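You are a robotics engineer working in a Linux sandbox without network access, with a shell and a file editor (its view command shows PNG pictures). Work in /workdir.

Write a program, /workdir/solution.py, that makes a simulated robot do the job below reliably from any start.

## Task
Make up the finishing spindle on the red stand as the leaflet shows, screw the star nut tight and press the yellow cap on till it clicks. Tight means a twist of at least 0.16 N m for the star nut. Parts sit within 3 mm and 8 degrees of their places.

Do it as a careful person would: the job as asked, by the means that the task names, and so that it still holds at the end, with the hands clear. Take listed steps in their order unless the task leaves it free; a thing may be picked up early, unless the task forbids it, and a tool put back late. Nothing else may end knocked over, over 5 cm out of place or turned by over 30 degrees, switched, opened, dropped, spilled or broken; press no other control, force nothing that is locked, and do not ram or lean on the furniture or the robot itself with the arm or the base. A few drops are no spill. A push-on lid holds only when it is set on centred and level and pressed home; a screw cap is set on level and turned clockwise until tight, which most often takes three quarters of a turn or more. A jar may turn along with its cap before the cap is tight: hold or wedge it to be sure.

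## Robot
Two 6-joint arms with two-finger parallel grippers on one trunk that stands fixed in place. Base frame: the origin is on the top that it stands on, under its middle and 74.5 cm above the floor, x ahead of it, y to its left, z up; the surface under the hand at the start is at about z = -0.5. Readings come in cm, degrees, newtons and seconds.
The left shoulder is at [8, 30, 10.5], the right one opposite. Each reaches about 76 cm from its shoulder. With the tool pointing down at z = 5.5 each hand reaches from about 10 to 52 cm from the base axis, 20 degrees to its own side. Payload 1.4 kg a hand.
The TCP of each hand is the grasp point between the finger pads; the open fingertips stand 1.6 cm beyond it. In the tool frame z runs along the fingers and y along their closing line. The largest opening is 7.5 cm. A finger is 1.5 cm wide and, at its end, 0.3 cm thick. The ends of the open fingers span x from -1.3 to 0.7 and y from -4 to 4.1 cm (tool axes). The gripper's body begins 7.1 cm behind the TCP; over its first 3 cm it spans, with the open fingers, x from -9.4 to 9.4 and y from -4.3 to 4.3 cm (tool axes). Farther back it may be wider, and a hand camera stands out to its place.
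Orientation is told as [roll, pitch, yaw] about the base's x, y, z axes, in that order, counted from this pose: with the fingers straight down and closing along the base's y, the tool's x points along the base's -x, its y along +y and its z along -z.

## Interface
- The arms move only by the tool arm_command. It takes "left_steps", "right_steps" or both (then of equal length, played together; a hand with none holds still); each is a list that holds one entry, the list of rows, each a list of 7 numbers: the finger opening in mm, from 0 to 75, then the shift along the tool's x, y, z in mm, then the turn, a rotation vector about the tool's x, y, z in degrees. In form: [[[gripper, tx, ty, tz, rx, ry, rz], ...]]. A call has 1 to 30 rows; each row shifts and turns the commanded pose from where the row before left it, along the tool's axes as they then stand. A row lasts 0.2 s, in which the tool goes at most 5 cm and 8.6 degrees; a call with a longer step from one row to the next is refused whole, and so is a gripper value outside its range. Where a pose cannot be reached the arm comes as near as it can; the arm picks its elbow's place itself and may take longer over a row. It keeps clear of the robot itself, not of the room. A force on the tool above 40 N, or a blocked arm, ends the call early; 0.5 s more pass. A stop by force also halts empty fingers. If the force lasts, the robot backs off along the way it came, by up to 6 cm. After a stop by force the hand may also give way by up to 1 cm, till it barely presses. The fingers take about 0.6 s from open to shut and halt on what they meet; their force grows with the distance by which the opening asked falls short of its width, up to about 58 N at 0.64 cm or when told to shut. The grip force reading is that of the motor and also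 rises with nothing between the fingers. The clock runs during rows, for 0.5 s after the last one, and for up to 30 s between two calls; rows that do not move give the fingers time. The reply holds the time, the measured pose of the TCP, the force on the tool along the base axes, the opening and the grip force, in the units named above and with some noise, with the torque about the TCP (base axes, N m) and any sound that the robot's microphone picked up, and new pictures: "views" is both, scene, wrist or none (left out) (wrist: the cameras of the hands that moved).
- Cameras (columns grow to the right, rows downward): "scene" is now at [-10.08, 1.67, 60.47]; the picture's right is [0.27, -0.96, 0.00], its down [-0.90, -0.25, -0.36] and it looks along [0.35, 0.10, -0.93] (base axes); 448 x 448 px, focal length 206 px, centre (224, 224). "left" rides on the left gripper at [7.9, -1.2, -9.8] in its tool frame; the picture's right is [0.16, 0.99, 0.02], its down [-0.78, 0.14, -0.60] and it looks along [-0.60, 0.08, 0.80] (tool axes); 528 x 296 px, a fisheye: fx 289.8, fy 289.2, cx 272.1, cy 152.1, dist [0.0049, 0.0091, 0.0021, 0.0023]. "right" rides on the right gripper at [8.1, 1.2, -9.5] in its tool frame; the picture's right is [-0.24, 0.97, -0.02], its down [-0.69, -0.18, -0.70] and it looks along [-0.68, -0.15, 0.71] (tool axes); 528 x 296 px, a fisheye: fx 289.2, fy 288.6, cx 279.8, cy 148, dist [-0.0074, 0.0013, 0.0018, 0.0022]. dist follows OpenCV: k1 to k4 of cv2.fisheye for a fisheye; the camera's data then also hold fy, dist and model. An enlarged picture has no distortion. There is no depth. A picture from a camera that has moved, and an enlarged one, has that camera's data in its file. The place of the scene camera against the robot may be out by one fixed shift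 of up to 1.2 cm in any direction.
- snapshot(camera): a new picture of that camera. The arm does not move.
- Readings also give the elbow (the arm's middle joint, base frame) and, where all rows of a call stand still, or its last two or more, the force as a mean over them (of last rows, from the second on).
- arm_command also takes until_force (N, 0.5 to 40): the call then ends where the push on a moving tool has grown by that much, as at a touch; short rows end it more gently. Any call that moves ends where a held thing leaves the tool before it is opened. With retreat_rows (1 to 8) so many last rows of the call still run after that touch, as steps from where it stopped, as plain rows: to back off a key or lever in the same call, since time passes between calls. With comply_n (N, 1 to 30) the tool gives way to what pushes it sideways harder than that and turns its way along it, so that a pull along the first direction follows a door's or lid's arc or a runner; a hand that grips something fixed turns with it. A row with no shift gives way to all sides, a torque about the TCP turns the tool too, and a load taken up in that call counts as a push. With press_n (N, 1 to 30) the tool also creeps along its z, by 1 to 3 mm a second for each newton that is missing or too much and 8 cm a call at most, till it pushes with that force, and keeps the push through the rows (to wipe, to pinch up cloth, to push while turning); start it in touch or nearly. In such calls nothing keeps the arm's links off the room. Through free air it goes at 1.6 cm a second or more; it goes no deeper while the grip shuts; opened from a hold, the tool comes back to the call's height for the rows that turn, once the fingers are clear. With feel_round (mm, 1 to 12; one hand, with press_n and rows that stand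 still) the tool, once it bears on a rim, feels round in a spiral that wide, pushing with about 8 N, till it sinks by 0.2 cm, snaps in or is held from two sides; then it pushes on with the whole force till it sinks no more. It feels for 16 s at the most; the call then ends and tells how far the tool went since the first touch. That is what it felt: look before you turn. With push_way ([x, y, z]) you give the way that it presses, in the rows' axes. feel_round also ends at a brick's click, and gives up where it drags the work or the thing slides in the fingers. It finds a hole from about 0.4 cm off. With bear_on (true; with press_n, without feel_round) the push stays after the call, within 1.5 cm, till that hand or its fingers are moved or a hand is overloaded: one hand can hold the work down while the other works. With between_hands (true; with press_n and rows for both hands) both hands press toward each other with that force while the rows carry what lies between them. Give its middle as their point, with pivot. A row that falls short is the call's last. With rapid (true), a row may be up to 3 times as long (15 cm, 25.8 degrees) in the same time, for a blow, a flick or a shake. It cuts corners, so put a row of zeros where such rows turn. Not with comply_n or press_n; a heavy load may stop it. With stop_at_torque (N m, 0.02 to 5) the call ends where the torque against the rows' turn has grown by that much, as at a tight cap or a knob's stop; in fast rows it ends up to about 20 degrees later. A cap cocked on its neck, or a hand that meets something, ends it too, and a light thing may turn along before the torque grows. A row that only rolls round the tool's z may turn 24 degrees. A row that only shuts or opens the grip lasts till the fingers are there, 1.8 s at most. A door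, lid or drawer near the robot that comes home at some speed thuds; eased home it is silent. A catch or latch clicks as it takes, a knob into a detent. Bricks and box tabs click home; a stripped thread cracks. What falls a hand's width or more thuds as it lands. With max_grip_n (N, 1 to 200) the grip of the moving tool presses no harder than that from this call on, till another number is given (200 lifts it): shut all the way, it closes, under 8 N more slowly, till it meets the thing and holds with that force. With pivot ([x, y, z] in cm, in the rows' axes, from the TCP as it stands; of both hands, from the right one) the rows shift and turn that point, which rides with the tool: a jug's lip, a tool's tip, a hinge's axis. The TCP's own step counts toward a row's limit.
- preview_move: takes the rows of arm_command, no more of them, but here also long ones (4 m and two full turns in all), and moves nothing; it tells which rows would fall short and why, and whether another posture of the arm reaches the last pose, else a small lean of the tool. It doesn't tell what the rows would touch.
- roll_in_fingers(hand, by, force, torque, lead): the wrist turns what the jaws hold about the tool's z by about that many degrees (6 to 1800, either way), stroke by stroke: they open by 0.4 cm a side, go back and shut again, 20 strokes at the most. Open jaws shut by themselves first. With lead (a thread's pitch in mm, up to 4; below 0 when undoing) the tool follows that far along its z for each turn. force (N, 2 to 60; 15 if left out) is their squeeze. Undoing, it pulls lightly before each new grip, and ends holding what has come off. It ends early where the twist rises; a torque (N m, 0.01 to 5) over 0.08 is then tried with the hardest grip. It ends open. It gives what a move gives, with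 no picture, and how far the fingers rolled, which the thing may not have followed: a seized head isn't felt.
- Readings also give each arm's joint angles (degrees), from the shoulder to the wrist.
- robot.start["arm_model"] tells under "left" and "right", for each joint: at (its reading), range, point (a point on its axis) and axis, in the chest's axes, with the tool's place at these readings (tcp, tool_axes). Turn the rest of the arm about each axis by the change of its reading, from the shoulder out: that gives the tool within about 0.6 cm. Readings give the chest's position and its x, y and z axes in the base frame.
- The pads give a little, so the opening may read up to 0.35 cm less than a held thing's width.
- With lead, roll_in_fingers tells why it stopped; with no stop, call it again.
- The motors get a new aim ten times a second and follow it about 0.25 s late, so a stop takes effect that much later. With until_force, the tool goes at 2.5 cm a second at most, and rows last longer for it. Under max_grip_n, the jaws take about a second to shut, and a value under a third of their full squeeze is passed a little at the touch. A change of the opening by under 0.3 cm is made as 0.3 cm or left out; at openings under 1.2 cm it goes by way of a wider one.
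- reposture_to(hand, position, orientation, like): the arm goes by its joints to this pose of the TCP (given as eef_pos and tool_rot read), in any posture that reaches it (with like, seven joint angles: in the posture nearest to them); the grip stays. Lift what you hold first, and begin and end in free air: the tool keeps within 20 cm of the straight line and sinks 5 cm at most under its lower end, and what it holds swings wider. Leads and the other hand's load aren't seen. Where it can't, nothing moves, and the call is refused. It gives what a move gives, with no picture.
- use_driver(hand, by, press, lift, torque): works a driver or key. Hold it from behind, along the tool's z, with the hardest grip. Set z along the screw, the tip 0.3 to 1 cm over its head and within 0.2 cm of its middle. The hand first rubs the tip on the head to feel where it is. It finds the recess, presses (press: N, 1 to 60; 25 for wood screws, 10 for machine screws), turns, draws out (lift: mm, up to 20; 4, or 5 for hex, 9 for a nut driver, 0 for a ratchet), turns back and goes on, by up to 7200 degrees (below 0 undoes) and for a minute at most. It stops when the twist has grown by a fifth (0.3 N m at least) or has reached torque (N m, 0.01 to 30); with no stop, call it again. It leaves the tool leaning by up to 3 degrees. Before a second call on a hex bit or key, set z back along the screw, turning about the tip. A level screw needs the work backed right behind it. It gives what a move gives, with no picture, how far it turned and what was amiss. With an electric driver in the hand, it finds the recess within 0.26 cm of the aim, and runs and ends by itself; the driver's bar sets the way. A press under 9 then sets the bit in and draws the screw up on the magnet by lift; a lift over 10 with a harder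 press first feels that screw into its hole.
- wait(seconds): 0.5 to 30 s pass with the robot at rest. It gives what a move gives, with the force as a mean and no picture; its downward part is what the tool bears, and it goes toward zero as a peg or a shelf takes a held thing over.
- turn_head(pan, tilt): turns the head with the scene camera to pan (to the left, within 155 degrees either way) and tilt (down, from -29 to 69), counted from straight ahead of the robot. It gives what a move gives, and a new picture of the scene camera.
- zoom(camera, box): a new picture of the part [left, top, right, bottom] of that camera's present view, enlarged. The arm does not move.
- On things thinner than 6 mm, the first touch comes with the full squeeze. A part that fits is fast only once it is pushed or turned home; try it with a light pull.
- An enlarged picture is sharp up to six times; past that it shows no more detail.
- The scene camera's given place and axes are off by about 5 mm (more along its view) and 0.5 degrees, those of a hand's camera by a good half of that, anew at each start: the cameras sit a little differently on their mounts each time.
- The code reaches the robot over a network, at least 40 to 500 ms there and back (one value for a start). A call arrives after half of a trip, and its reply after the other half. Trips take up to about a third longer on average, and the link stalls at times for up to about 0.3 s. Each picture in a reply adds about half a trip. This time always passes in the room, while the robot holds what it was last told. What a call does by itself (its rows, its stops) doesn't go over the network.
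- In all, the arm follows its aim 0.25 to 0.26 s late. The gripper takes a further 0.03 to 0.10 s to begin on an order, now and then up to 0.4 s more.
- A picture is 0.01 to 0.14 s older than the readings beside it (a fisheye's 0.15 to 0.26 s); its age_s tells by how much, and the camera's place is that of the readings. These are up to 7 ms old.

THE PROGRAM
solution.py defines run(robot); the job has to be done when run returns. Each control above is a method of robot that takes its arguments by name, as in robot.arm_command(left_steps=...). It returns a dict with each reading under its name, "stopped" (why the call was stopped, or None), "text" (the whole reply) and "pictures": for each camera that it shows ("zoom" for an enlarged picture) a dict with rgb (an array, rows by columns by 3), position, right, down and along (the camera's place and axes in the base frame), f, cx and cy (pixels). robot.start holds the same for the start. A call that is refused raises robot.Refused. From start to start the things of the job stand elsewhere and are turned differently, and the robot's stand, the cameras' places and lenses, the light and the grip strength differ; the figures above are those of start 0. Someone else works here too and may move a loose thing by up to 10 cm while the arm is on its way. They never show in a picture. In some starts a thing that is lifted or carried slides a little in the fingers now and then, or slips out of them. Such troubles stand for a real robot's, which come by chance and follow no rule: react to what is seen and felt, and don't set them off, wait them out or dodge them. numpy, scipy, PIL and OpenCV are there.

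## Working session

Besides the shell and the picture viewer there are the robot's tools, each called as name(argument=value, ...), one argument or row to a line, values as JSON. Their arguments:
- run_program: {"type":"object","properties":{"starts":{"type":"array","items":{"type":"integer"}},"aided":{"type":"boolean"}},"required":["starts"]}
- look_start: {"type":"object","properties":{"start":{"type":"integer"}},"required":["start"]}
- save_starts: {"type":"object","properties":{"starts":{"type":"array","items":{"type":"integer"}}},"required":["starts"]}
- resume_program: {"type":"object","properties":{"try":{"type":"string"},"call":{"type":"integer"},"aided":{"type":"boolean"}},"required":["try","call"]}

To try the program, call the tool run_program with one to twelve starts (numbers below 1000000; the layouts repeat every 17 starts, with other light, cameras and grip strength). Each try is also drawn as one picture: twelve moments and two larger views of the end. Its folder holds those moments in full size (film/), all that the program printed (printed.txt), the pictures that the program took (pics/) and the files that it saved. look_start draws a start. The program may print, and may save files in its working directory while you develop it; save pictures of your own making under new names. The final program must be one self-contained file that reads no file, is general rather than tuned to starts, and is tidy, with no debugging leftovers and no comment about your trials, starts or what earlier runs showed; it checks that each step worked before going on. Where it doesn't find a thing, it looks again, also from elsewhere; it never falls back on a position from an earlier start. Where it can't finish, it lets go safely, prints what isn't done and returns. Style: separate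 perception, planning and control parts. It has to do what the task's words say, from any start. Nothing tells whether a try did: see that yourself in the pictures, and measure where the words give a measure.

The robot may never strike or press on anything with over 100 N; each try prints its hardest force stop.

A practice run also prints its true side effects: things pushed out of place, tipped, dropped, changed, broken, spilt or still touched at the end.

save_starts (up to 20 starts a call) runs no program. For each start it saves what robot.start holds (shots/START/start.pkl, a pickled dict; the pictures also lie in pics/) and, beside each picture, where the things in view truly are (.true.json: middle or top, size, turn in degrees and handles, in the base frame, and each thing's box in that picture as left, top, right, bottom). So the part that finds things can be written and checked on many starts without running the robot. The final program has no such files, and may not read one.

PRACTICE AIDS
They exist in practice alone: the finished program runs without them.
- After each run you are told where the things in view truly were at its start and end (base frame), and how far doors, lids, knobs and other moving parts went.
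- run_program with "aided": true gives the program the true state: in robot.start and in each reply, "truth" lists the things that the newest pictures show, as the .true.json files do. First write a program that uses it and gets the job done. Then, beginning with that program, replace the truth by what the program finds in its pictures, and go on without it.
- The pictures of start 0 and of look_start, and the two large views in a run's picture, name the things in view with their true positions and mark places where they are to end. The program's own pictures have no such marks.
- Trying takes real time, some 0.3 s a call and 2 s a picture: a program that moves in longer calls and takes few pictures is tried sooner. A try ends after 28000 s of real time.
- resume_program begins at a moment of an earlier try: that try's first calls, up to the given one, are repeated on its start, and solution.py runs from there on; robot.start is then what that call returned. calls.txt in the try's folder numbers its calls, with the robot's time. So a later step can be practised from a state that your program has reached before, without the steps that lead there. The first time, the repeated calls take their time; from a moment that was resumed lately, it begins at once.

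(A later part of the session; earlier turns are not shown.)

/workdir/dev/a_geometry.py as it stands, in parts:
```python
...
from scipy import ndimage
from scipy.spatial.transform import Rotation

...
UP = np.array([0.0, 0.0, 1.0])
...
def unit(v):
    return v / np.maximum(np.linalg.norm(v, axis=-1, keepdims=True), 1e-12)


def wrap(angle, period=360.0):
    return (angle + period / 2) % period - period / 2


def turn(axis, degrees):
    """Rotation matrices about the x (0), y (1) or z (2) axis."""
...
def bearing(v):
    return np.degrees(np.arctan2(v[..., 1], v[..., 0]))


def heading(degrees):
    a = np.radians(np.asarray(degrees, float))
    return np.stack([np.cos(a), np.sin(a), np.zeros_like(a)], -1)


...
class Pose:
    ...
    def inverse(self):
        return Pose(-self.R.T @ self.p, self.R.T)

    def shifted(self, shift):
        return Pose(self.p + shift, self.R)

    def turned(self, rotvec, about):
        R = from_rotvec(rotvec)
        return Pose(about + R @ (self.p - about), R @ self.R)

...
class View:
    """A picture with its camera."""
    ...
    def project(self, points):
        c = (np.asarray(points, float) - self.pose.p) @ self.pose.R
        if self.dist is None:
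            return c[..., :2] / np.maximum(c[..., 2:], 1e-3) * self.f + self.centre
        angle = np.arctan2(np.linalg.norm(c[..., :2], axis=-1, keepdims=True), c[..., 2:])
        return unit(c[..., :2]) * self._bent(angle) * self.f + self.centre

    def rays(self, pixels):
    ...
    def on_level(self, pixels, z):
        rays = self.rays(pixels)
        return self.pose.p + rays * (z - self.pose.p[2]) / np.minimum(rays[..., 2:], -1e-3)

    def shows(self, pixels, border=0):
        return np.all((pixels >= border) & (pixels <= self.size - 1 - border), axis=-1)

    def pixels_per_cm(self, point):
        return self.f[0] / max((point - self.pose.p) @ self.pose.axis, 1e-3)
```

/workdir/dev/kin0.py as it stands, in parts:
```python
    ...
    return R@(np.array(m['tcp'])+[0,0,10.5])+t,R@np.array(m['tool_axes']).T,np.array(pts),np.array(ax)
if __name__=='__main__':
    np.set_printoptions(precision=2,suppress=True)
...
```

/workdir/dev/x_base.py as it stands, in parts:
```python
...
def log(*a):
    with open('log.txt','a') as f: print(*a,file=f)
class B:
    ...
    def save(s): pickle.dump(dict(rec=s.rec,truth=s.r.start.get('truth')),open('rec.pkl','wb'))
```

run_program(
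  starts=[13,14,15,16,1003,5006,123456,1002],
  aided=true,
)

```text
start 13: the program ran to its end; ended at 22 s after 32 calls; force stops 0; side effects: none; picture: runs/009_start13/film.png
truly, at the start (base frame, cm): spindle flange middle [7.0, 11.5, 0.1], turned 122.0 degrees; scouring drum middle [29.6, -29.6, 1.5], turned -107.0 degrees; short spacer middle [24.2, -5.5, 0.4], turned -162.0 degrees; bristle wheel middle [32.7, 29.1, 1.5], turned -31.0 degrees; long spacer middle [28.5, -3.2, 0.8], turned 60.0 degrees; calico mop middle [5.3, -50.3, 1.5], turned 114.0 degrees; spindle flange middle [26.7, -53.9, 0.1], turned 46.0 degrees; star nut middle [25.4, 7.8, 0.7], turned 49.0 degrees; thread cap middle [7.3, -8.5, 0.7], turned -131.0 degrees; spindle leaflet middle [50.3, -21.7, 12.9], turned -93.0 degrees; sandal footbed middle [23.6, 58.4, 2.4], turned -15.0 degrees; burnishing wax tin middle [53.4, -64.1, 2.8], turned -115.0 degrees; jute platform middle [26.5, 68.8, 1.5], turned -15.0 degrees; parts board middle [27.6, 68.4, 1.3], turned -105.0 degrees; valet box leaflet middle [81.3, -15.5, 12.9], turned 77.0 degrees
truly, at the end (base frame, cm): spindle flange middle [7.0, 11.5, 0.1], turned 122.0 degrees; scouring drum middle [29.6, -29.6, 1.5], turned -107.0 degrees; short spacer middle [24.2, -5.5, 0.4], turned -162.0 degrees; bristle wheel middle [32.7, 29.1, 1.5], turned -31.0 degrees; long spacer middle [28.5, -3.2, 0.8], turned 60.0 degrees; calico mop middle [5.3, -50.3, 1.5], turned 114.0 degrees; spindle flange middle [26.7, -53.9, 0.1], turned 46.0 degrees; star nut middle [25.4, 7.8, 0.7], turned 49.0 degrees; thread cap middle [7.3, -8.5, 0.7], turned -131.0 degrees; spindle leaflet middle [50.3, -21.7, 12.9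], turned -93.0 degrees; sandal footbed middle [23.6, 58.4, 2.4], turned -15.0 degrees

start 14: the program ran to its end; ended at 38 s after 37 calls; force stops 0; side effects: none; picture: runs/009_start14/film.png
truly, at the start (base frame, cm): spindle flange middle [21.7, 9.5, 0.2], turned -131.0 degrees; scouring drum middle [19.3, -24.8, 1.6], turned -97.0 degrees; short spacer middle [15.1, -4.5, 0.5], turned -149.0 degrees; bristle wheel middle [35.0, 40.1, 1.6], turned -24.0 degrees; long spacer middle [38.9, 4.4, 0.9], turned 116.0 degrees; calico mop middle [26.3, -57.1, 1.6], turned -132.0 degrees; spindle flange middle [35.8, -25.2, 0.2], turned 112.0 degrees; star nut middle [34.6, 24.1, 0.8], turned 128.0 degrees; thread cap middle [12.5, -14.6, 0.8], turned 131.0 degrees; spindle leaflet middle [54.2, -5.2, 13.0], turned -100.0 degrees; burnishing wax tin middle [63.5, -55.0, 3.1], turned -149.0 degrees; sandal footbed middle [36.6, 65.6, 2.8], turned -1.0 degrees
truly, at the end (base frame, cm): spindle flange middle [21.7, 9.5, 0.2], turned -131.0 degrees; scouring drum middle [19.3, -24.8, 1.6], turned -97.0 degrees; short spacer middle [15.1, -4.5, 0.5], turned -149.0 degrees; bristle wheel middle [35.0, 40.1, 1.6], turned -24.0 degrees; long spacer middle [38.9, 4.4, 0.9], turned 116.0 degrees; calico mop middle [26.3, -57.1, 1.6], turned -132.0 degrees; spindle flange middle [35.8, -25.2, 0.2], turned 112.0 degrees; star nut middle [34.6, 24.1, 0.8], turned 128.0 degrees; thread cap middle [12.5, -14.6, 0.8], turned 131.0 degrees; spindle leaflet middle [54.2, -5.2, 13.0], turned -100.0 degrees

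start 15: the program ran to its end; ended at 32 s after 37 calls; force stops 0; side effects: none; picture: runs/009_start15/film.png
truly, at the start (base frame, cm): spindle flange middle [32.9, -20.4, -0.4], turned -158.0 degrees; scouring drum middle [18.7, -28.4, 1.1], turned -153.0 degrees; short spacer middle [44.2, -39.9, -0.1], turned 153.0 degrees; bristle wheel middle [25.2, 30.8, 1.1], turned -58.0 degrees; long spacer middle [1.5, 15.8, 0.3], turned -165.0 degrees; calico mop middle [27.5, -52.0, 1.1], turned 90.0 degrees; spindle flange middle [29.2, -13.2, -0.4], turned -9.0 degrees; star nut middle [33.0, 51.9, 0.2], turned -150.0 degrees; thread cap middle [34.2, 22.0, 0.2], turned -20.0 degrees; spindle leaflet middle [51.3, 7.0, 13.3], turned -88.0 degrees; burnishing wax tin middle [66.4, -43.3, 2.1], turned 133.0 degrees
truly, at the end (base frame, cm): spindle flange middle [32.9, -20.4, -0.4], turned -158.0 degrees; scouring drum middle [18.7, -28.4, 1.1], turned -153.0 degrees; short spacer middle [44.2, -39.9, -0.1], turned 153.0 degrees; bristle wheel middle [25.2, 30.8, 1.1], turned -58.0 degrees; long spacer middle [1.5, 15.8, 0.3], turned -165.0 degrees; calico mop middle [27.5, -52.0, 1.1], turned 90.0 degrees; spindle flange middle [29.2, -13.2, -0.4], turned -9.0 degrees; star nut middle [33.0, 51.9, 0.2], turned -150.0 degrees; thread cap middle [34.2, 22.0, 0.2], turned -20.0 degrees; spindle leaflet middle [51.3, 7.0, 13.3], turned -88.0 degrees

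start 16: the program ran to its end; ended at 40 s after 41 calls; force stops 0; side effects: none; picture: runs/009_start16/film.png
truly, at the start (base frame, cm): spindle flange middle [39.6, 0.8, -0.6], turned 58.0 degrees; scouring drum middle [26.2, -45.8, 0.8], turned -46.0 degrees; short spacer middle [37.7, -18.4, -0.3], turned -103.0 degrees; bristle wheel middle [33.5, 29.6, 0.8], turned 63.0 degrees; long spacer middle [18.1, -43.0, 0.0], turned 107.0 degrees; calico mop middle [21.1, -64.8, 0.8], turned -82.0 degrees; spindle flange middle [28.6, -5.8, -0.6], turned -130.0 degrees; star nut middle [45.1, 5.5, -0.1], turned 101.0 degrees; thread cap middle [20.7, 2.9, -0.1], turned -178.0 degrees; spindle leaflet middle [58.9, -20.4, 12.0], turned -83.0 degrees; sandal footbed middle [40.0, 51.8, 1.8], turned 21.0 degrees; jute platform middle [36.2, 62.0, 0.9], turned 21.0 degrees; parts board middle [37.3, 62.4, 0.7], turned -69.0 degrees
truly, at the end (base frame, cm): spindle flange middle [39.6, 0.8, -0.6], turned 58.0 degrees; scouring drum middle [26.2, -45.8, 0.8], turned -46.0 degrees; short spacer middle [37.7, -18.4, -0.3], turned -103.0 degrees; bristle wheel middle [33.5, 29.6, 0.8], turned 63.0 degrees; long spacer middle [18.1, -43.0, 0.0], turned 107.0 degrees; calico mop middle [21.1, -64.8, 0.8], turned -82.0 degrees; spindle flange middle [28.6, -5.8, -0.6], turned -130.0 degrees; star nut middle [45.1, 5.5, -0.1], turned 101.0 degrees; thread cap middle [20.7, 2.9, -0.1], turned -178.0 degrees; sandal footbed middle [40.0, 51.8, 1.8], turned 21.0 degrees; spindle leaflet middle [58.9, -20.4, 12.0], turned -83.0 degrees

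start 1003: the program ran to its end; ended at 8 s after 30 calls; force stops 0; side effects: none; picture: runs/009_start1003/film.png
truly, at the start (base frame, cm): spindle flange middle [44.7, 37.1, -0.1], turned 48.0 degrees; scouring drum middle [-1.9, 17.0, 1.3], turned 95.0 degrees; short spacer middle [8.1, 14.9, 0.2], turned -50.0 degrees; bristle wheel middle [69.5, 25.7, 1.3], turned -54.0 degrees; long spacer middle [29.1, 31.2, 0.6], turned 152.0 degrees; calico mop middle [-12.7, -1.2, 1.3], turned -101.0 degrees; spindle flange middle [41.5, 2.8, -0.1], turned -140.0 degrees; star nut middle [32.1, 2.6, 0.5], turned -118.0 degrees; thread cap middle [21.7, 3.6, 0.5], turned -61.0 degrees; spindle leaflet middle [40.5, -13.8, 13.4], turned -170.0 degrees; valet box leaflet middle [37.9, -49.1, 13.4], turned 16.0 degrees
truly, at the end (base frame, cm): spindle flange middle [44.7, 37.1, -0.1], turned 48.0 degrees; scouring drum middle [-1.9, 17.0, 1.3], turned 95.0 degrees; short spacer middle [8.1, 14.9, 0.2], turned -50.0 degrees; bristle wheel middle [69.5, 25.7, 1.3], turned -54.0 degrees; long spacer middle [29.1, 31.2, 0.6], turned 152.0 degrees; calico mop middle [-12.7, -1.2, 1.3], turned -101.0 degrees; spindle flange middle [41.5, 2.8, -0.1], turned -140.0 degrees; star nut middle [32.1, 2.6, 0.5], turned -118.0 degrees; spindle leaflet middle [40.5, -13.8, 13.4], turned -170.0 degrees; valet box leaflet middle [37.9, -49.1, 13.4], turned 16.0 degrees

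start 5006: the program ran to its end; ended at 20 s after 32 calls; force stops 0; side effects: none; picture: runs/009_start5006/film.png
truly, at the start (base frame, cm): spindle flange middle [29.2, 10.6, 0.1], turned -155.0 degrees; scouring drum middle [30.3, -54.7, 1.6], turned -59.0 degrees; short spacer middle [13.4, -23.6, 0.4], turned -166.0 degrees; bristle wheel middle [24.4, 37.4, 1.6], turned -35.0 degrees; long spacer middle [16.4, 4.7, 0.8], turned -21.0 degrees; calico mop middle [31.8, -36.4, 1.6], turned 51.0 degrees; spindle flange middle [30.7, -23.0, 0.1], turned 117.0 degrees; star nut middle [32.8, 1.1, 0.7], turned 81.0 degrees; thread cap middle [12.0, 11.8, 0.7], turned 90.0 degrees; spindle leaflet middle [55.6, -3.9, 12.4], turned -102.0 degrees; sandal footbed middle [43.4, 61.0, 2.8], turned 11.0 degrees; burnishing wax tin middle [58.5, -57.3, 2.7], turned -135.0 degrees; jute platform middle [41.0, 72.8, 1.8], turned 11.0 degrees
truly, at the end (base frame, cm): spindle flange middle [29.2, 10.6, 0.1], turned -155.0 degrees; scouring drum middle [30.3, -54.7, 1.6], turned -59.0 degrees; short spacer middle [13.4, -23.6, 0.4], turned -166.0 degrees; bristle wheel middle [24.4, 37.4, 1.6], turned -35.0 degrees; long spacer middle [16.4, 4.7, 0.8], turned -21.0 degrees; calico mop middle [31.8, -36.4, 1.6], turned 51.0 degrees; spindle flange middle [30.7, -23.0, 0.1], turned 117.0 degrees; star nut middle [32.8, 1.1, 0.7], turned 81.0 degrees; thread cap middle [12.0, 11.8, 0.7], turned 90.0 degrees

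start 123456: the program ran to its end; ended at 31 s after 36 calls; force stops 0; side effects: none; picture: runs/009_start123456/film.png
truly, at the start (base frame, cm): spindle flange middle [26.8, -0.7, 0.0], turned -159.0 degrees; scouring drum middle [15.8, -49.9, 1.5], turned 103.0 degrees; short spacer middle [25.2, -38.6, 0.3], turned -122.0 degrees; bristle wheel middle [36.8, -52.1, 1.5], turned 141.0 degrees; long spacer middle [20.0, 14.1, 0.7], turned -60.0 degrees; calico mop middle [39.0, 19.8, 1.5], turned -144.0 degrees; spindle flange middle [21.3, -9.6, 0.0], turned 117.0 degrees; star nut middle [40.0, -12.3, 0.6], turned 67.0 degrees; thread cap middle [12.3, -1.1, 0.6], turned 93.0 degrees; spindle leaflet middle [57.8, -10.8, 12.0], turned -76.0 degrees; sandal footbed middle [30.7, 55.2, 2.4], turned 5.0 degrees; jute platform middle [29.7, 66.2, 1.5], turned 5.0 degrees; parts board middle [30.9, 66.3, 1.3], turned -85.0 degrees; sole cement tin middle [77.8, 40.7, 4.8], turned 152.0 degrees
truly, at the end (base frame, cm): spindle flange middle [26.8, -0.7, 0.0], turned -159.0 degrees; scouring drum middle [15.8, -49.9, 1.5], turned 103.0 degrees; short spacer middle [25.2, -38.6, 0.3], turned -122.0 degrees; bristle wheel middle [36.8, -52.1, 1.5], turned 141.0 degrees; long spacer middle [20.0, 14.1, 0.7], turned -60.0 degrees; calico mop middle [39.0, 19.8, 1.5], turned -144.0 degrees; spindle flange middle [21.3, -9.6, 0.0], turned 117.0 degrees; star nut middle [40.0, -12.3, 0.6], turned 67.0 degrees; thread cap middle [12.3, -1.1, 0.6], turned 93.0 degrees; sandal footbed middle [30.7, 55.2, 2.4], turned 5.0 degrees; spindle leaflet middle [57.8, -10.8, 12.0], turned -76.0 degrees

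start 1002: the program ran to its end; ended at 23 s after 30 calls; force stops 0; side effects: none; picture: runs/009_start1002/film.png
truly, at the start (base frame, cm): spindle flange middle [39.6, 0.8, -0.6], turned 58.0 degrees; scouring drum middle [26.2, -45.8, 0.8], turned -46.0 degrees; short spacer middle [37.7, -18.4, -0.3], turned -103.0 degrees; bristle wheel middle [33.5, 29.6, 0.8], turned 63.0 degrees; calico mop middle [21.1, -64.8, 0.8], turned -82.0 degrees; spindle flange middle [28.6, -5.8, -0.6], turned -130.0 degrees; star nut middle [45.1, 5.5, -0.1], turned 101.0 degrees; spindle leaflet middle [58.9, -20.4, 12.0], turned -83.0 degrees; sandal footbed middle [40.0, 51.8, 1.8], turned 21.0 degrees; jute platform middle [36.2, 62.0, 0.9], turned 21.0 degrees; parts board middle [37.3, 62.4, 0.7], turned -69.0 degrees
truly, at the end (base frame, cm): spindle flange middle [39.6, 0.8, -0.6], turned 58.0 degrees; scouring drum middle [26.2, -45.8, 0.8], turned -46.0 degrees; short spacer middle [37.7, -18.4, -0.3], turned -103.0 degrees; bristle wheel middle [33.5, 29.6, 0.8], turned 63.0 degrees; long spacer middle [18.1, -43.0, 0.0], turned 107.0 degrees; calico mop middle [21.1, -64.8, 0.8], turned -82.0 degrees; spindle flange middle [28.6, -5.8, -0.6], turned -130.0 degrees; star nut middle [45.1, 5.5, -0.1], turned 101.0 degrees; sandal footbed middle [40.0, 51.8, 1.8], turned 21.0 degrees; spindle leaflet middle [58.9, -20.4, 12.0], turned -83.0 degrees
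```

```bash
cd /workdir; for d in runs/008* runs/009*; do echo $d $(grep stand $d/log.txt) $(tail -1 $d/log.txt); done
```

```text
runs/008_start0 stand [30.82 13.51 0.5 ] 26.18969440460205
runs/008_start1 stand [23.49 -3.83 0.5 ] 21.32053303718567
runs/008_start11 stand [24.13 -4.01 0.5 ] 31.699154376983643
runs/008_start12 stand [25.64 -3.39 0.5 ] 18.339299201965332
runs/008_start2 stand [ 24.85 -20.41 0.5 ] 26.179980516433716
runs/008_start3 stand [24.71 10.76 0.5 ] 20.64151620864868
runs/008_start4 stand [ 24.12 -18.76 0.5 ] 21.616041660308838
runs/008_start5 stand [ 24.81 -12.36 0.5 ] 25.535792589187622
runs/008_start6 stand [ 22.18 -10.4 0.5 ] 33.34804368019104
runs/008_start7 stand [26.6 12.02 0.5 ] 32.35009956359863
runs/008_start8 stand [25.52 -7.36 0.5 ] 28.665203094482422
runs/008_start9 stand [25.55 -3.09 0.5 ] 25.576122283935547
runs/009_start1002 stand [ 26.59 -20.35 0.5 ] 18.685241222381592
runs/009_start1003 stand [29.22 12.24 0.5 ] 12.409650087356567
runs/009_start123456 stand [ 24.49 -19.29 0.5 ] 24.978097438812256
runs/009_start13 stand [ 19.69 -16.72 0.5 ] 19.331624507904053
runs/009_start14 stand [ 24.98 -11.11 0.5 ] 27.94090723991394
runs/009_start15 stand [24.2 -3.42 0.5 ] 24.89822220802307
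runs/009_start16 stand [ 27.52 -18.38 0.5 ] 30.47539448738098
runs/009_start5006 stand [25. -7.8 0.5] 17.781087636947632
```

```bash
cd /workdir
cat > dev/d_util.py <<'E'
import pickle,glob,cv2,numpy as np
from PIL import Image
def sets(): return sorted(glob.glob('/workdir/runs/008*')+glob.glob('/workdir/runs/009*'),key=lambda d:int(d.split('start')[1]))
def load(d): return pickle.load(open(d+'/rec.pkl','rb'))
def sheet(ims,out,cols=4,size=None,labels=None):
    if size: ims=[cv2.resize(i,(size,int(size*i.shape[0]/i.shape[1])),interpolation=cv2.INTER_AREA if i.shape[1]>size else cv2.INTER_CUBIC) for i in ims]
    w=max(i.shape[1] for i in ims);h=max(i.shape[0] for i in ims)
    m=np.zeros((h*((len(ims)+cols-1)//cols),w*cols,3),np.uint8)
    for k,i in enumerate(ims):
        i=np.ascontiguousarray(i if i.ndim==3 else np.dstack([i]*3)).copy()
        if labels: cv2.putText(i,str(labels[k]),(2,12),0,.45,(0,255,0),1)
        m[(k//cols)*h:(k//cols)*h+i.shape[0],(k%cols)*w:(k%cols)*w+i.shape[1]]=i
    Image.fromarray(m).save('/workdir/pics/'+out)
E
cd dev; python - <<'E'
from a_geometry import *
from d_util import *
ims=[];lab=[]
for d in sets()[:16]:
    D=load(d);v=View([r for r in D['rec'] if r['tag']=='leaf1'][0]['pic'])
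    t=[t for t in D['truth'] if t['name']=='spindle leaflet'][0]
    n=heading(t['yaw']-90);r=np.cross(UP,n);W,dep,H=t['size']
    o=np.array(t['centre'])+n*dep/2;o[2]=t['foot_top_z'][0]
    up=UP*np.cos(np.radians(35))-n*np.sin(np.radians(35))
    u,w=np.meshgrid(np.linspace(-.55,.55,380)*W,np.linspace(.8,-.04,290)*W)
    px=v.project(o+u[...,None]*r+w[...,None]*up).astype(np.float32)
    ims.append(cv2.remap(v.rgb,px[...,0],px[...,1],cv2.INTER_LINEAR));lab.append(d[-7:])
sheet(ims,'a.png',4,labels=lab)
E
```

```text
(no output)
```

View /workdir/pics/a.png

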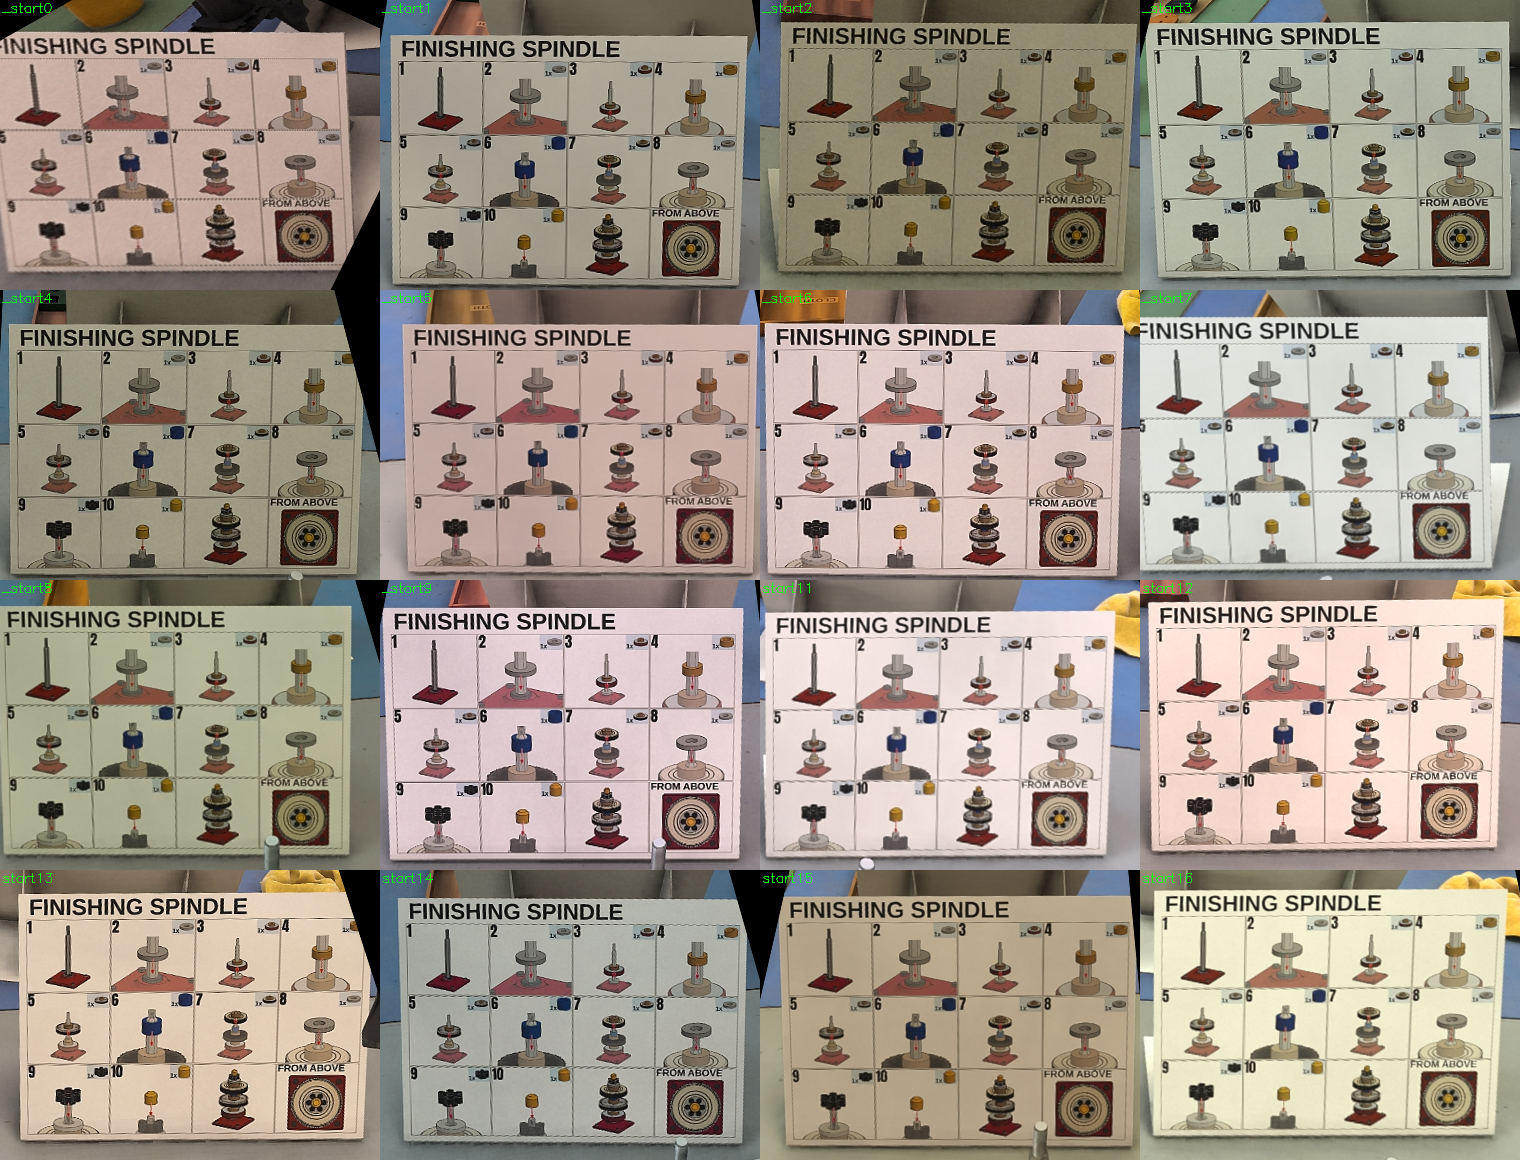

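```bash
cd /workdir/dev; python - <<'E'
from a_geometry import *
from d_util import *
ims=[];lab=[]
S=sets()
for d in [S[i] for i in (0,2,5,10,14,17)]:
    D=load(d)
    for n in ['spindle flange','scouring drum','bristle wheel','calico mop','short spacer','star nut','thread cap']:
        for r in D['rec']:
            if r['tag']==n:
                im=r['pic']['rgb']
                if n in('spindle flange','short spacer','star nut','thread cap'): im=im[130:318,130:318]
                ims.append(im)
sheet(ims,'a.png',8,size=200)
ims=[]
for d in [S[i] for i in (0,2,5,10)]:
    D=load(d)
    ims+= [r['pic']['rgb'] for r in D['rec'] if r['tag'] in('stand','tip')]
sheet(ims,'b.png',4,size=400)
E
```

```text
(no output)
```

View /workdir/pics/a.png

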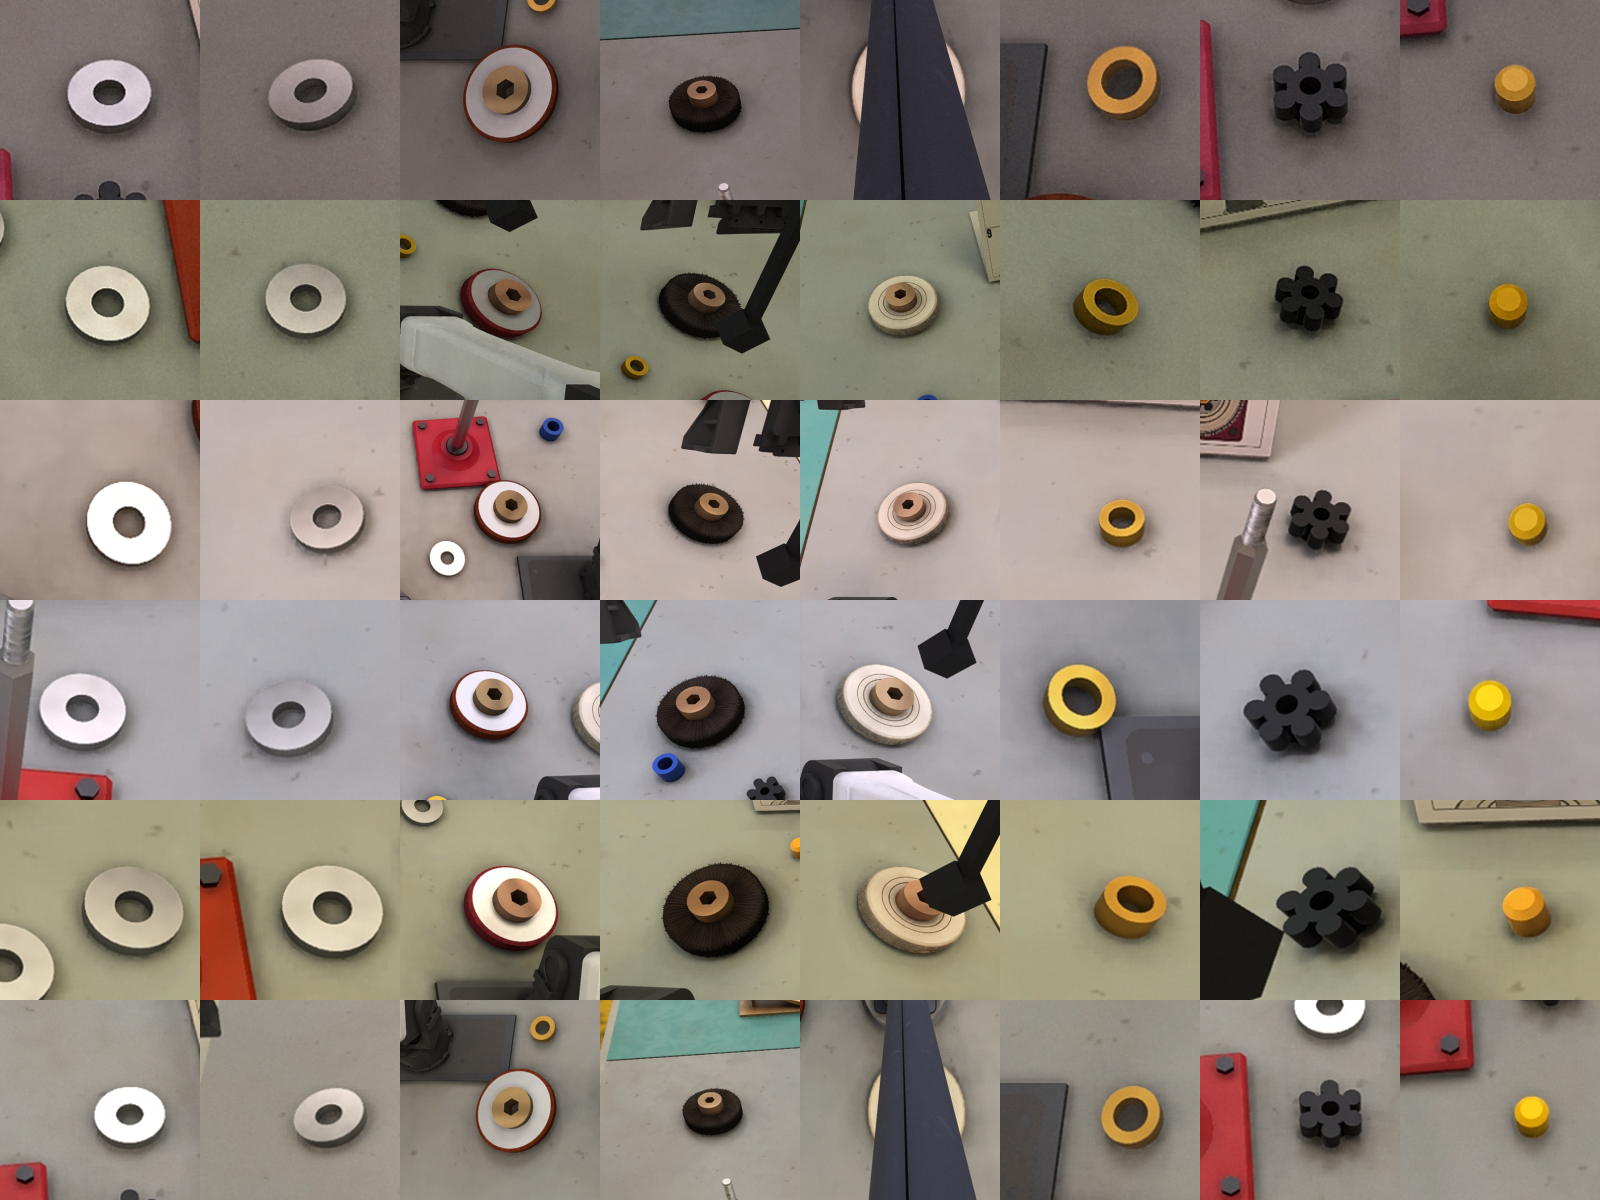

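View /workdir/pics/b.png

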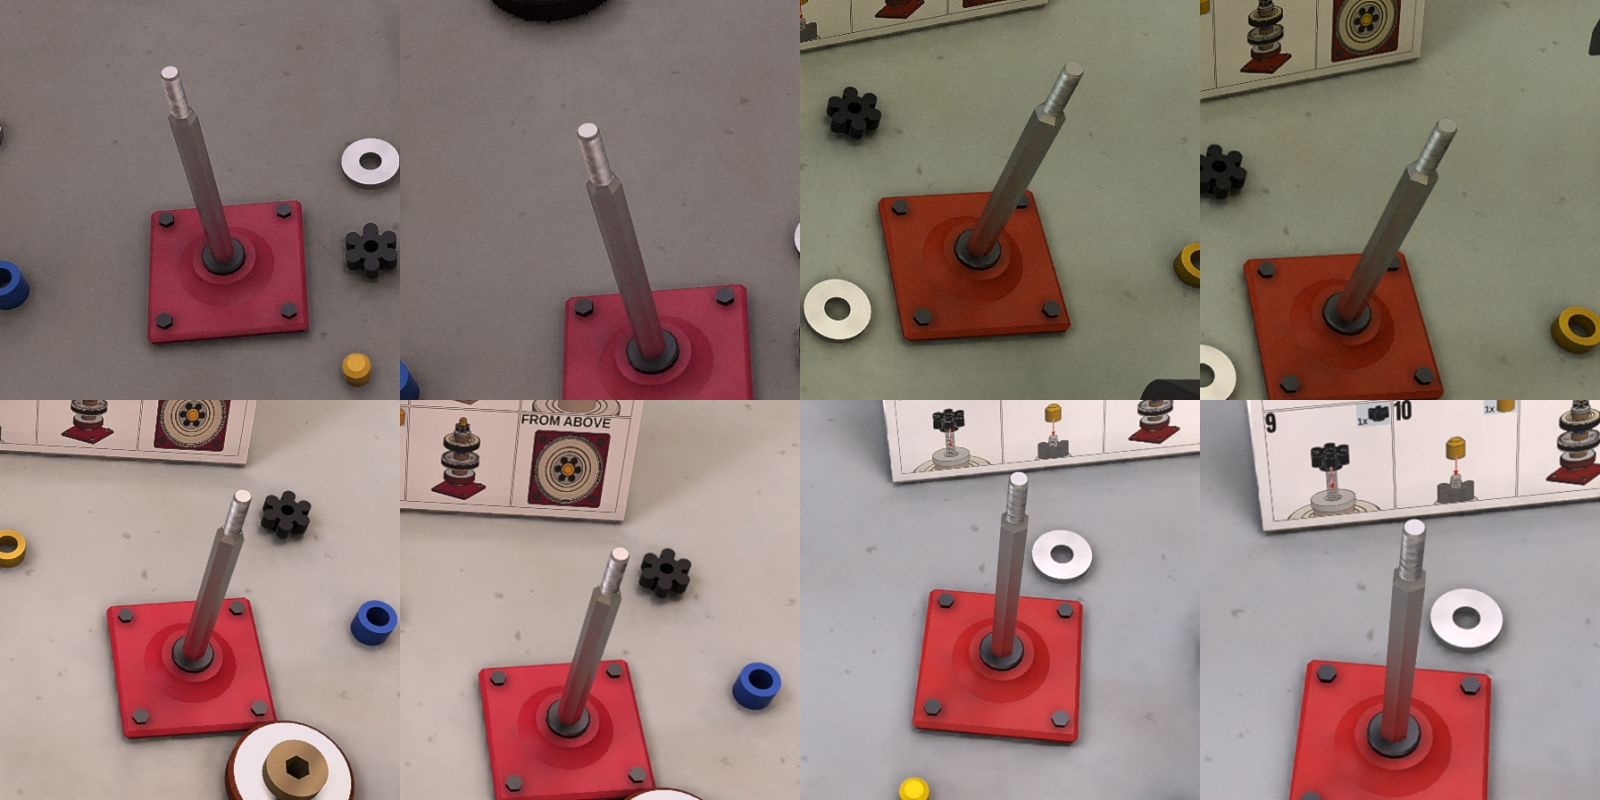

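```bash
cd /workdir/dev; cat > b_fitting.py <<'E'

# ======================================================================================
# Perception: shapes and how they are fitted to the edges in a picture
# ======================================================================================


def polygon(radius, corners, start=0.0, at=(0.0, 0.0)):
    return radius * heading(start + np.arange(corners) * 360.0 / corners)[:, :2] + at


def lifted(points, z):
    return np.column_stack([points, np.full(len(points), float(z))])


def hidden_by(planes, points, eye):
    """Which lines of sight from points to eye pass through a convex solid."""
    depth = points @ planes[:, :3].T + planes[:, 3] + 0.01
    slope = (eye - points) @ planes[:, :3].T
    cross = -depth / np.where(np.abs(slope) < 1e-9, 1e-9, slope)
    enter = np.where(slope < 0, cross, 0).max(1)
    leave = np.where(slope >= 0, cross, 1).min(1)
    return np.maximum(enter, 0) < np.minimum(leave, 1)


class Shape:
    """Convex solids about an upright axis, and the edges that a camera can see on them."""

    def __init__(self):
        self.solids, self.sides, self.edges = [], [], []

    def line(self, a, b, count):
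        share = (np.arange(count)[:, None] + 0.5) / count
        self.edges.append(np.hstack([a + share * (b - a), np.tile((b - a) / count, (count, 1))]))
        return self

    def loop(self, corners, z, count):
        corners = lifted(corners, z)
        for a, b in zip(corners, np.roll(corners, -1, 0)):
            self.line(a, b, count)
        return self

    def circle(self, radius, z, count, at=(0.0, 0.0), arc=(0.0, 360.0)):
        step = (arc[1] - arc[0]) / count
        angles = arc[0] + (np.arange(count) + 0.5) * step
        self.edges.append(np.hstack([radius * heading(angles) + [*at, z],
                                     radius * np.radians(step) * heading(angles + 90)]))
        return self

    def block(self, lower, z0, upper, z1, count=0):
        lower, upper = lifted(lower, z0), lifted(upper, z1)
        self.solids.append(np.unique(ConvexHull(np.vstack([lower, upper])).equations.round(6), axis=0))
        for a, b in zip(lower, upper) if count else ():
            self.line(a, b, count)
        return self

    def barrel(self, r0, z0, r1, z1, count=0, at=(0.0, 0.0)):
        if count:
            self.sides.append((np.array([*at, 0.0]), r0, z0, r1, z1, count))
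        return self.block(polygon(r0, 40, at=at), z0, polygon(r1, 40, at=at), z1)

    def all_edges(self, eye):
        edges = list(self.edges)
        for at, r0, z0, r1, z1, count in self.sides:
            sight = eye - at
            cosine = (r0 + (r1 - r0) * (sight[2] - z0) / (z1 - z0)) / max(np.hypot(*sight[:2]), 1e-6)
            share = (np.arange(count)[:, None] + 0.5) / count
            for sign in (-1, 1):
                out = heading(bearing(sight) + sign * np.degrees(np.arccos(np.clip(cosine, -1, 1))))
                a, b = at + r0 * out + z0 * UP, at + r1 * out + z1 * UP
                along = (b - a) / count * (abs(cosine) < 1)
                edges.append(np.hstack([a + share * (b - a), np.tile(along, (count, 1))]))
        return np.vstack(edges)

    def visible(self, points, eye):
        return ~np.any([hidden_by(planes, points, eye) for planes in self.solids] + [np.zeros(len(points))], axis=0)

    def outline(self, eye):
        """Points on the visible edges, and the stretch of edge that each stands for."""
        edges = self.all_edges(eye)
        edges = edges[self.visible(edges[:, :3], eye)]
        return edges[:, :3], edges[:, 3:]


@dataclass
class Sighting:
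    """A shape where a picture shows it. Support is the share of its outline that lies on edges."""

    shape: Shape
    pose: Pose
    scale: float
    support: float = 0.0

    def point(self, z):
        return self.pose.p + self.pose.axis * z * self.scale

    def nudged(self, step):
        pose = self.pose.turned(step[3:6], self.pose.p).shifted(step[:3])
        return replace(self, pose=pose, scale=self.scale * (1 + step[6]))


class Edges:
    """The edges in one view. Screens are convex solids known to stand in the line of sight."""

    def __init__(self, view, screens=(), blur=1.0):
        self.view, self.screens = view, screens
        tone = cv2.GaussianBlur(np.log(view.rgb.astype(np.float32) + 25), (0, 0), blur)
        self.gx = cv2.Scharr(tone, -1, 1, 0) / 32
        self.gy = cv2.Scharr(tone, -1, 0, 1) / 32
        xx, yy, xy = (self.gx ** 2).sum(2), (self.gy ** 2).sum(2), (self.gx * self.gy).sum(2)
        self.floor = max(3.5 * np.sqrt(np.percentile(xx + yy, 35)), 0.012 / blur)
        strongest = cv2.dilate(xx + yy, np.ones((2 * int(blur + 0.5) + 1,) * 2, np.uint8))
        self.grain = np.dstack([xx - yy, 2 * xy]) / (0.5 * (xx + yy + strongest) + self.floor ** 2)[..., None]

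    def trace(self, sighting, border=2):
        """The visible outline: points, pixels, normals in the picture and lengths in pixels."""
        view = self.view
        points, along = sighting.shape.outline(sighting.pose.inverse()(view.pose.p) / sighting.scale)
        points, along = sighting.pose(points * sighting.scale), along * sighting.scale @ sighting.pose.R.T
        pixels = view.project(points)
        tangent = view.project(points + along / 2) - view.project(points - along / 2)
        length = np.linalg.norm(tangent, axis=1)
        keep = view.shows(pixels, border) & (length > 1e-3)
        for planes in self.screens:
            keep &= ~hidden_by(planes, points, view.pose.p)
        return points[keep], pixels[keep], unit(tangent[keep, ::-1] * [1, -1]), length[keep]

    @staticmethod
    def sample(image, pixels):
        pixels = pixels.astype(np.float32)
        flat = pixels.reshape(-1, pixels.shape[-2] if pixels.ndim > 2 else 1, 2)
        values = cv2.remap(image, flat, None, cv2.INTER_LINEAR, borderMode=cv2.BORDER_CONSTANT)
        return values.reshape(pixels.shape[:-1] + image.shape[2:])

    @staticmethod
    def doubled(normals):
        return np.column_stack([normals[:, 0] ** 2 - normals[:, 1] ** 2, 2 * normals[:, 0] * normals[:, 1]])

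    def rated(self, sighting):
        _, pixels, normals, length = self.trace(sighting)
        if len(pixels) < 12:
            return replace(sighting, support=0.0)
        agreement = (self.sample(self.grain, pixels) * self.doubled(normals)).sum(1)
        return replace(sighting, support=float(np.average(agreement, weights=np.sqrt(length))))

    def slid(self, sighting, reach, level=False):
        """The sighting moved across the view, by up to reach, to where its outline matches best."""
        points, pixels, normals, length = self.trace(sighting, -60)
        if len(pixels) < 12:
            return replace(sighting, support=0.0)
        middle = points.mean(0)
        span = int(min(reach * self.view.pixels_per_cm(middle), 220)) + 1
        pad = span + 61
        grain = [cv2.copyMakeBorder(self.grain[..., k], pad, pad, pad, pad, cv2.BORDER_CONSTANT) for k in (0, 1)]
        weights = self.doubled(normals) * (np.sqrt(length) / np.sqrt(length).sum())[:, None]
        score = np.zeros((2 * span + 1,) * 2, np.float32)
        for (u, v), weight in zip(np.rint(pixels).astype(int) + pad - span, weights):
            for k in (0, 1):
                cv2.scaleAdd(grain[k][v:v + 2 * span + 1, u:u + 2 * span + 1], weight[k], score, score)
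        _, best, _, place = cv2.minMaxLoc(score)
        pixel = self.view.project(middle) + np.array(place) - span
        if level:
            moved = self.view.on_level(pixel, middle[2])
        else:
            moved = self.view.pose.p + self.view.rays(pixel) * np.linalg.norm(middle - self.view.pose.p)
        return replace(sighting, pose=sighting.pose.shifted(moved - middle), support=best)

    def offsets(self, pixels, normals, reach):
        """How far along each normal the nearest clear edge lies, and how clear it is."""
        steps = np.arange(-reach - 0.5, reach + 0.75, 0.5)
        across = pixels[:, None] + steps[:, None] * normals[:, None]
        tangents = normals[:, None, ::-1] * [1, -1]
        gx, gy = (sum(self.sample(g, across + k * tangents) for k in (-1.5, 0, 1.5)) / 3 for g in (self.gx, self.gy))
        nx, ny = normals[:, None, :1], normals[:, None, 1:]
        rise = np.linalg.norm(gx * nx + gy * ny, axis=2)
        skew = np.linalg.norm(gx * ny - gy * nx, axis=2)[:, 1:-1]
        before, here, after = rise[:, :-2], rise[:, 1:-1], rise[:, 2:]
        clear = here ** 2 / (here ** 2 + self.floor ** 2 + 9 * skew ** 2) * ((here >= before) & (here > after))
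        pick = (clear * np.sqrt(here) * np.exp(-(steps[1:-1] / reach) ** 2)).argmax(1)
        before, here, after, clear = (a[np.arange(len(pick)), pick] for a in (before, here, after, clear))
        fine = 0.25 * (after - before) / np.maximum(2 * here - before - after, 1e-9)
        return steps[1:-1][pick] + np.clip(fine, -0.25, 0.25), clear

    def equations(self, sighting, reach):
        """Weighted linear equations for the step (shift, turn, growth) that puts the outline on the edges."""
        points, pixels, normals, length = self.trace(sighting)
        if len(pixels) < 12:
            return np.zeros((0, 7)), np.zeros(0)
        offset, clear = self.offsets(pixels, normals, reach)
        pull = np.stack([((self.view.project(points + 1e-3 * e) - pixels) * normals).sum(1) / 1e-3
                         for e in np.eye(3)], 1)
        arm = points - sighting.pose.p
        rows = np.column_stack([pull, np.radians(np.cross(arm, pull)), (arm * pull).sum(1)])
        weight = clear * np.sqrt(np.minimum(length / 4, 1) / (1 + (offset / (0.35 * reach)) ** 2)) / 0.6
        return rows * weight[:, None], offset * weight


def refine(sighting, pictures, freedom, reaches=(4, 3, 2, 2, 1.5, 1.5)):
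    """Fit a sighting to the edges of some pictures. Freedom: likely error in x, y, z, the turns and the scale."""
    freedom = np.asarray(freedom, float)
    total = np.zeros(7)
    for reach in reaches:
        rows, offsets = (np.concatenate(a) for a in zip(*(edges.equations(sighting, reach) for edges in pictures)))
        rows = rows * freedom
        step = np.linalg.solve(rows.T @ rows + np.eye(7), rows.T @ offsets - total)
        total += step
        sighting = sighting.nudged(step * freedom)
    return replace(sighting, support=float(np.mean([edges.rated(sighting).support for edges in pictures])))


def best_of(sightings):
    return max(sightings, key=lambda sighting: sighting.support)

E
sed -i 's/^from scipy.spatial.transform import Rotation/from scipy.spatial import ConvexHull\nfrom scipy.spatial.transform import Rotation/' a_geometry.py
cat >> d_util.py <<'E'
def draw(e,s,im=None,k=1,col=(0,255,0)):
    im=cv2.resize(e.view.rgb,None,fx=k,fy=k,interpolation=cv2.INTER_CUBIC) if im is None else im
    for u,v in e.trace(s)[1]: cv2.circle(im,(int(round((u+.5)*k-.5)),int(round((v+.5)*k-.5))),1 if k>1 else 0,col,-1)
    return im
def crop(e,s,size=300,pad=1.25,extra=()):
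    px=e.trace(s)[1]
    if len(px)==0: return cv2.resize(e.view.rgb,(size,size))
    c=(px.min(0)+px.max(0))/2;h=max((px.max(0)-px.min(0)).max()/2*pad,8);k=size/(2*h)
    M=np.array([[k,0,size/2-k*c[0]],[0,k,size/2-k*c[1]]])
    im=cv2.warpAffine(e.view.rgb,M,(size,size),flags=cv2.INTER_CUBIC)
    im=(255*(im/255.)**0.7).astype(np.uint8)
    for t,col in [(x,(255,0,255)) for x in extra]+[(s,(0,255,0))]:
        for u,v in e.trace(t)[1]@M[:,:2].T+M[:,2]:
            if 0<=u<size-1 and 0<=v<size-1: im[int(v):int(v)+2,int(u):int(u)+2]=col
    return im
def lib(*names):
    import sys,types
    m=types.ModuleType('sol');sys.modules['sol']=m
    exec(compile(''.join(open('/workdir/dev/'+n).read() for n in names),'sol','exec'),m.__dict__)
    return {k:v for k,v in m.__dict__.items() if not k.startswith('__')}
E
cat > d_dims.py <<'E'
from d_util import *
globals().update(lib('a_geometry.py','b_fitting.py'))
np.set_printoptions(precision=3,suppress=True,linewidth=200)
def ring(R,r,h): return Shape().barrel(R,0,R,h,4).circle(R,h,48).circle(R,0,48).circle(r,h,28)
def wheel(R,h,Rh,H,hexr,R2):
    return Shape().barrel(R,0,R,h,4).circle(R,0,72).circle(R,h,72).circle(R2,h,72).barrel(Rh,h,Rh,H,4).circle(Rh,H,48).circle(Rh,h,48).loop(polygon(hexr,6),H,4)
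def cap(R,h,r,H): return Shape().barrel(R,0,R,h,6).barrel(R,h,r,H).circle(R,0,32).circle(R,h,32).circle(r,H,24)
def nut(c,l,core,bore,z0,H):
    s=Shape().barrel(core,0,core,H).circle(bore,H,20)
    for a in range(0,360,60):
        at=c*heading(a)[:2];s.barrel(l,z0,l,H,4,at).circle(l,H,10,at,(a-105,a+105)).circle(l,z0,10,at,(a-105,a+105))
    return s
M={'spindle flange':(ring,[2.5,.97,.8]),'short spacer':(ring,[1.6,.97,1.4]),'long spacer':(ring,[1.6,.97,2.2]),
'scouring drum':(wheel,[5,2.2,2.3,3.8,.97,4.6]),'calico mop':(wheel,[5.6,2.2,2.3,3.8,.97,5.3]),'bristle wheel':(wheel,[6,2.2,2.3,3.8,.97,5.7]),
'thread cap':(cap,[1.1,1.65,.75,2.0]),'star nut':(nut,[1.8,.6,1.5,.6,.4,2.0])}
if __name__=='__main__':
  ims=[]
  for name,(mk,d0) in M.items():
    d0=np.array(d0);obs=[];sh=mk(*d0)
    for d in sets():
        D=load(d);S={t['name']:t['size'][0] for t in D['truth']};sc=(S['bristle wheel']+S['calico mop']+S['scouring drum'])/33.2
        ts=sorted([t for t in D['truth'] if t['name']==name],key=lambda t:t['centre'][1])
        for t,r in zip(ts,[r for r in D['rec'] if r['tag']==name]):
            e=Edges(View(r['pic']));p=np.array(t['centre'][:2]+[t['foot_top_z'][0]])
            s=best_of([refine(e.slid(Sighting(sh,Pose(p,turn(2,t['yaw']+a)),sc),3,True),[e],[1,1,1,0,0,5,0]) for a in (0,30)])
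            if s.support>.3: obs.append([e,s,t])
    for it in range(8):
        sh=mk(*d0);shs=[mk(*(d0+.01*v)) for v in np.eye(len(d0))];H=np.eye(len(d0))*1.;g=np.zeros(len(d0))
        for o in obs:
            e,s,t=o;s=replace(s,shape=sh);s.pose.p[:]=e.view.on_level(e.view.project(s.pose.p),t['foot_top_z'][0]);s=refine(s,[e],[1,1,0,0,0,5,0],(3,2));o[1]=s
            eye=s.pose.inverse()(e.view.pose.p)/s.scale;E=sh.all_edges(eye);vis=sh.visible(E[:,:3],eye)
            px=e.view.project(s.pose(E[vis,:3]*s.scale));n=unit((e.view.project(s.pose((E[vis,:3]+E[vis,3:]*.01)*s.scale))-px)[:,::-1]*[1,-1])
            off,cl=e.offsets(px,n,3 if it<5 else 2);w=cl/np.sqrt(1+off**2)
            J=np.stack([((e.view.project(s.pose(x.all_edges(eye)[vis,:3]*s.scale))-px)*n).sum(1)/.01 for x in shs],1)*w[:,None];N=n*w[:,None]
            J=J-N@np.linalg.lstsq(N,J,rcond=None)[0];H+=J.T@J;g+=J.T@(off*w)
        d0=d0+np.linalg.solve(H,g)
    print(name,len(obs),d0,'support',np.percentile([o[1].support for o in obs],[0,50,100]),np.round([wrap(o[1].pose.yaw-o[2]['yaw']-15,60)+15 for o in obs]) if mk in(wheel,nut) else '')
    ims+=[crop(*obs[i][:2],380) for i in (3,6)]
  sheet(ims[:2]+ims[6:],'a.png',4)
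E
time python d_dims.py
```

```text
spindle flange 40 [2.587 0.994 0.806] support [0.49  0.844 0.885] 
short spacer 20 [1.686 0.996 1.38 ] support [0.845 0.88  0.907] 
long spacer 19 [1.683 0.992 2.169] support [0.833 0.886 0.909] 
scouring drum 20 [4.918 2.297 2.365 3.917 1.007 4.58 ] support [0.372 0.645 0.803] [30. 30. 31. 29. 31. 30. 30. 31. 33. 30. 31. 31. 30. 30. 30. 30. 30. 30. -5. 31.]
calico mop 16 [5.593 2.355 2.371 4.011 1.    5.263] support [0.46  0.629 0.687] [30. 30. -2. 30. 31. 31. 30. 30. 30. 31. 33. 30. 24. 30. 30. 30.]
bristle wheel 19 [5.902 2.107 2.376 3.883 1.003 5.872] support [0.37  0.569 0.713] [30. 24. 30. 30. 29. 30. 30.  2. 30. 30. 30. 31. 29. 30. 31.  6. 31. 30. 30.]
thread cap 19 [1.06  1.574 0.69  2.029] support [0.808 0.841 0.886] 
star nut 20 [ 1.755  0.581  1.5    0.583 -0.554  0.442] support [0.103 0.298 0.354] [ 1. -1. -0.  0. -0.  1. -1.  0. -1.  1. -1.  0.  0. -0.  5.  1.  0.  0.  1.  0.]
real	0m15.012s
user	0m14.464s
sys	0m0.574s
```

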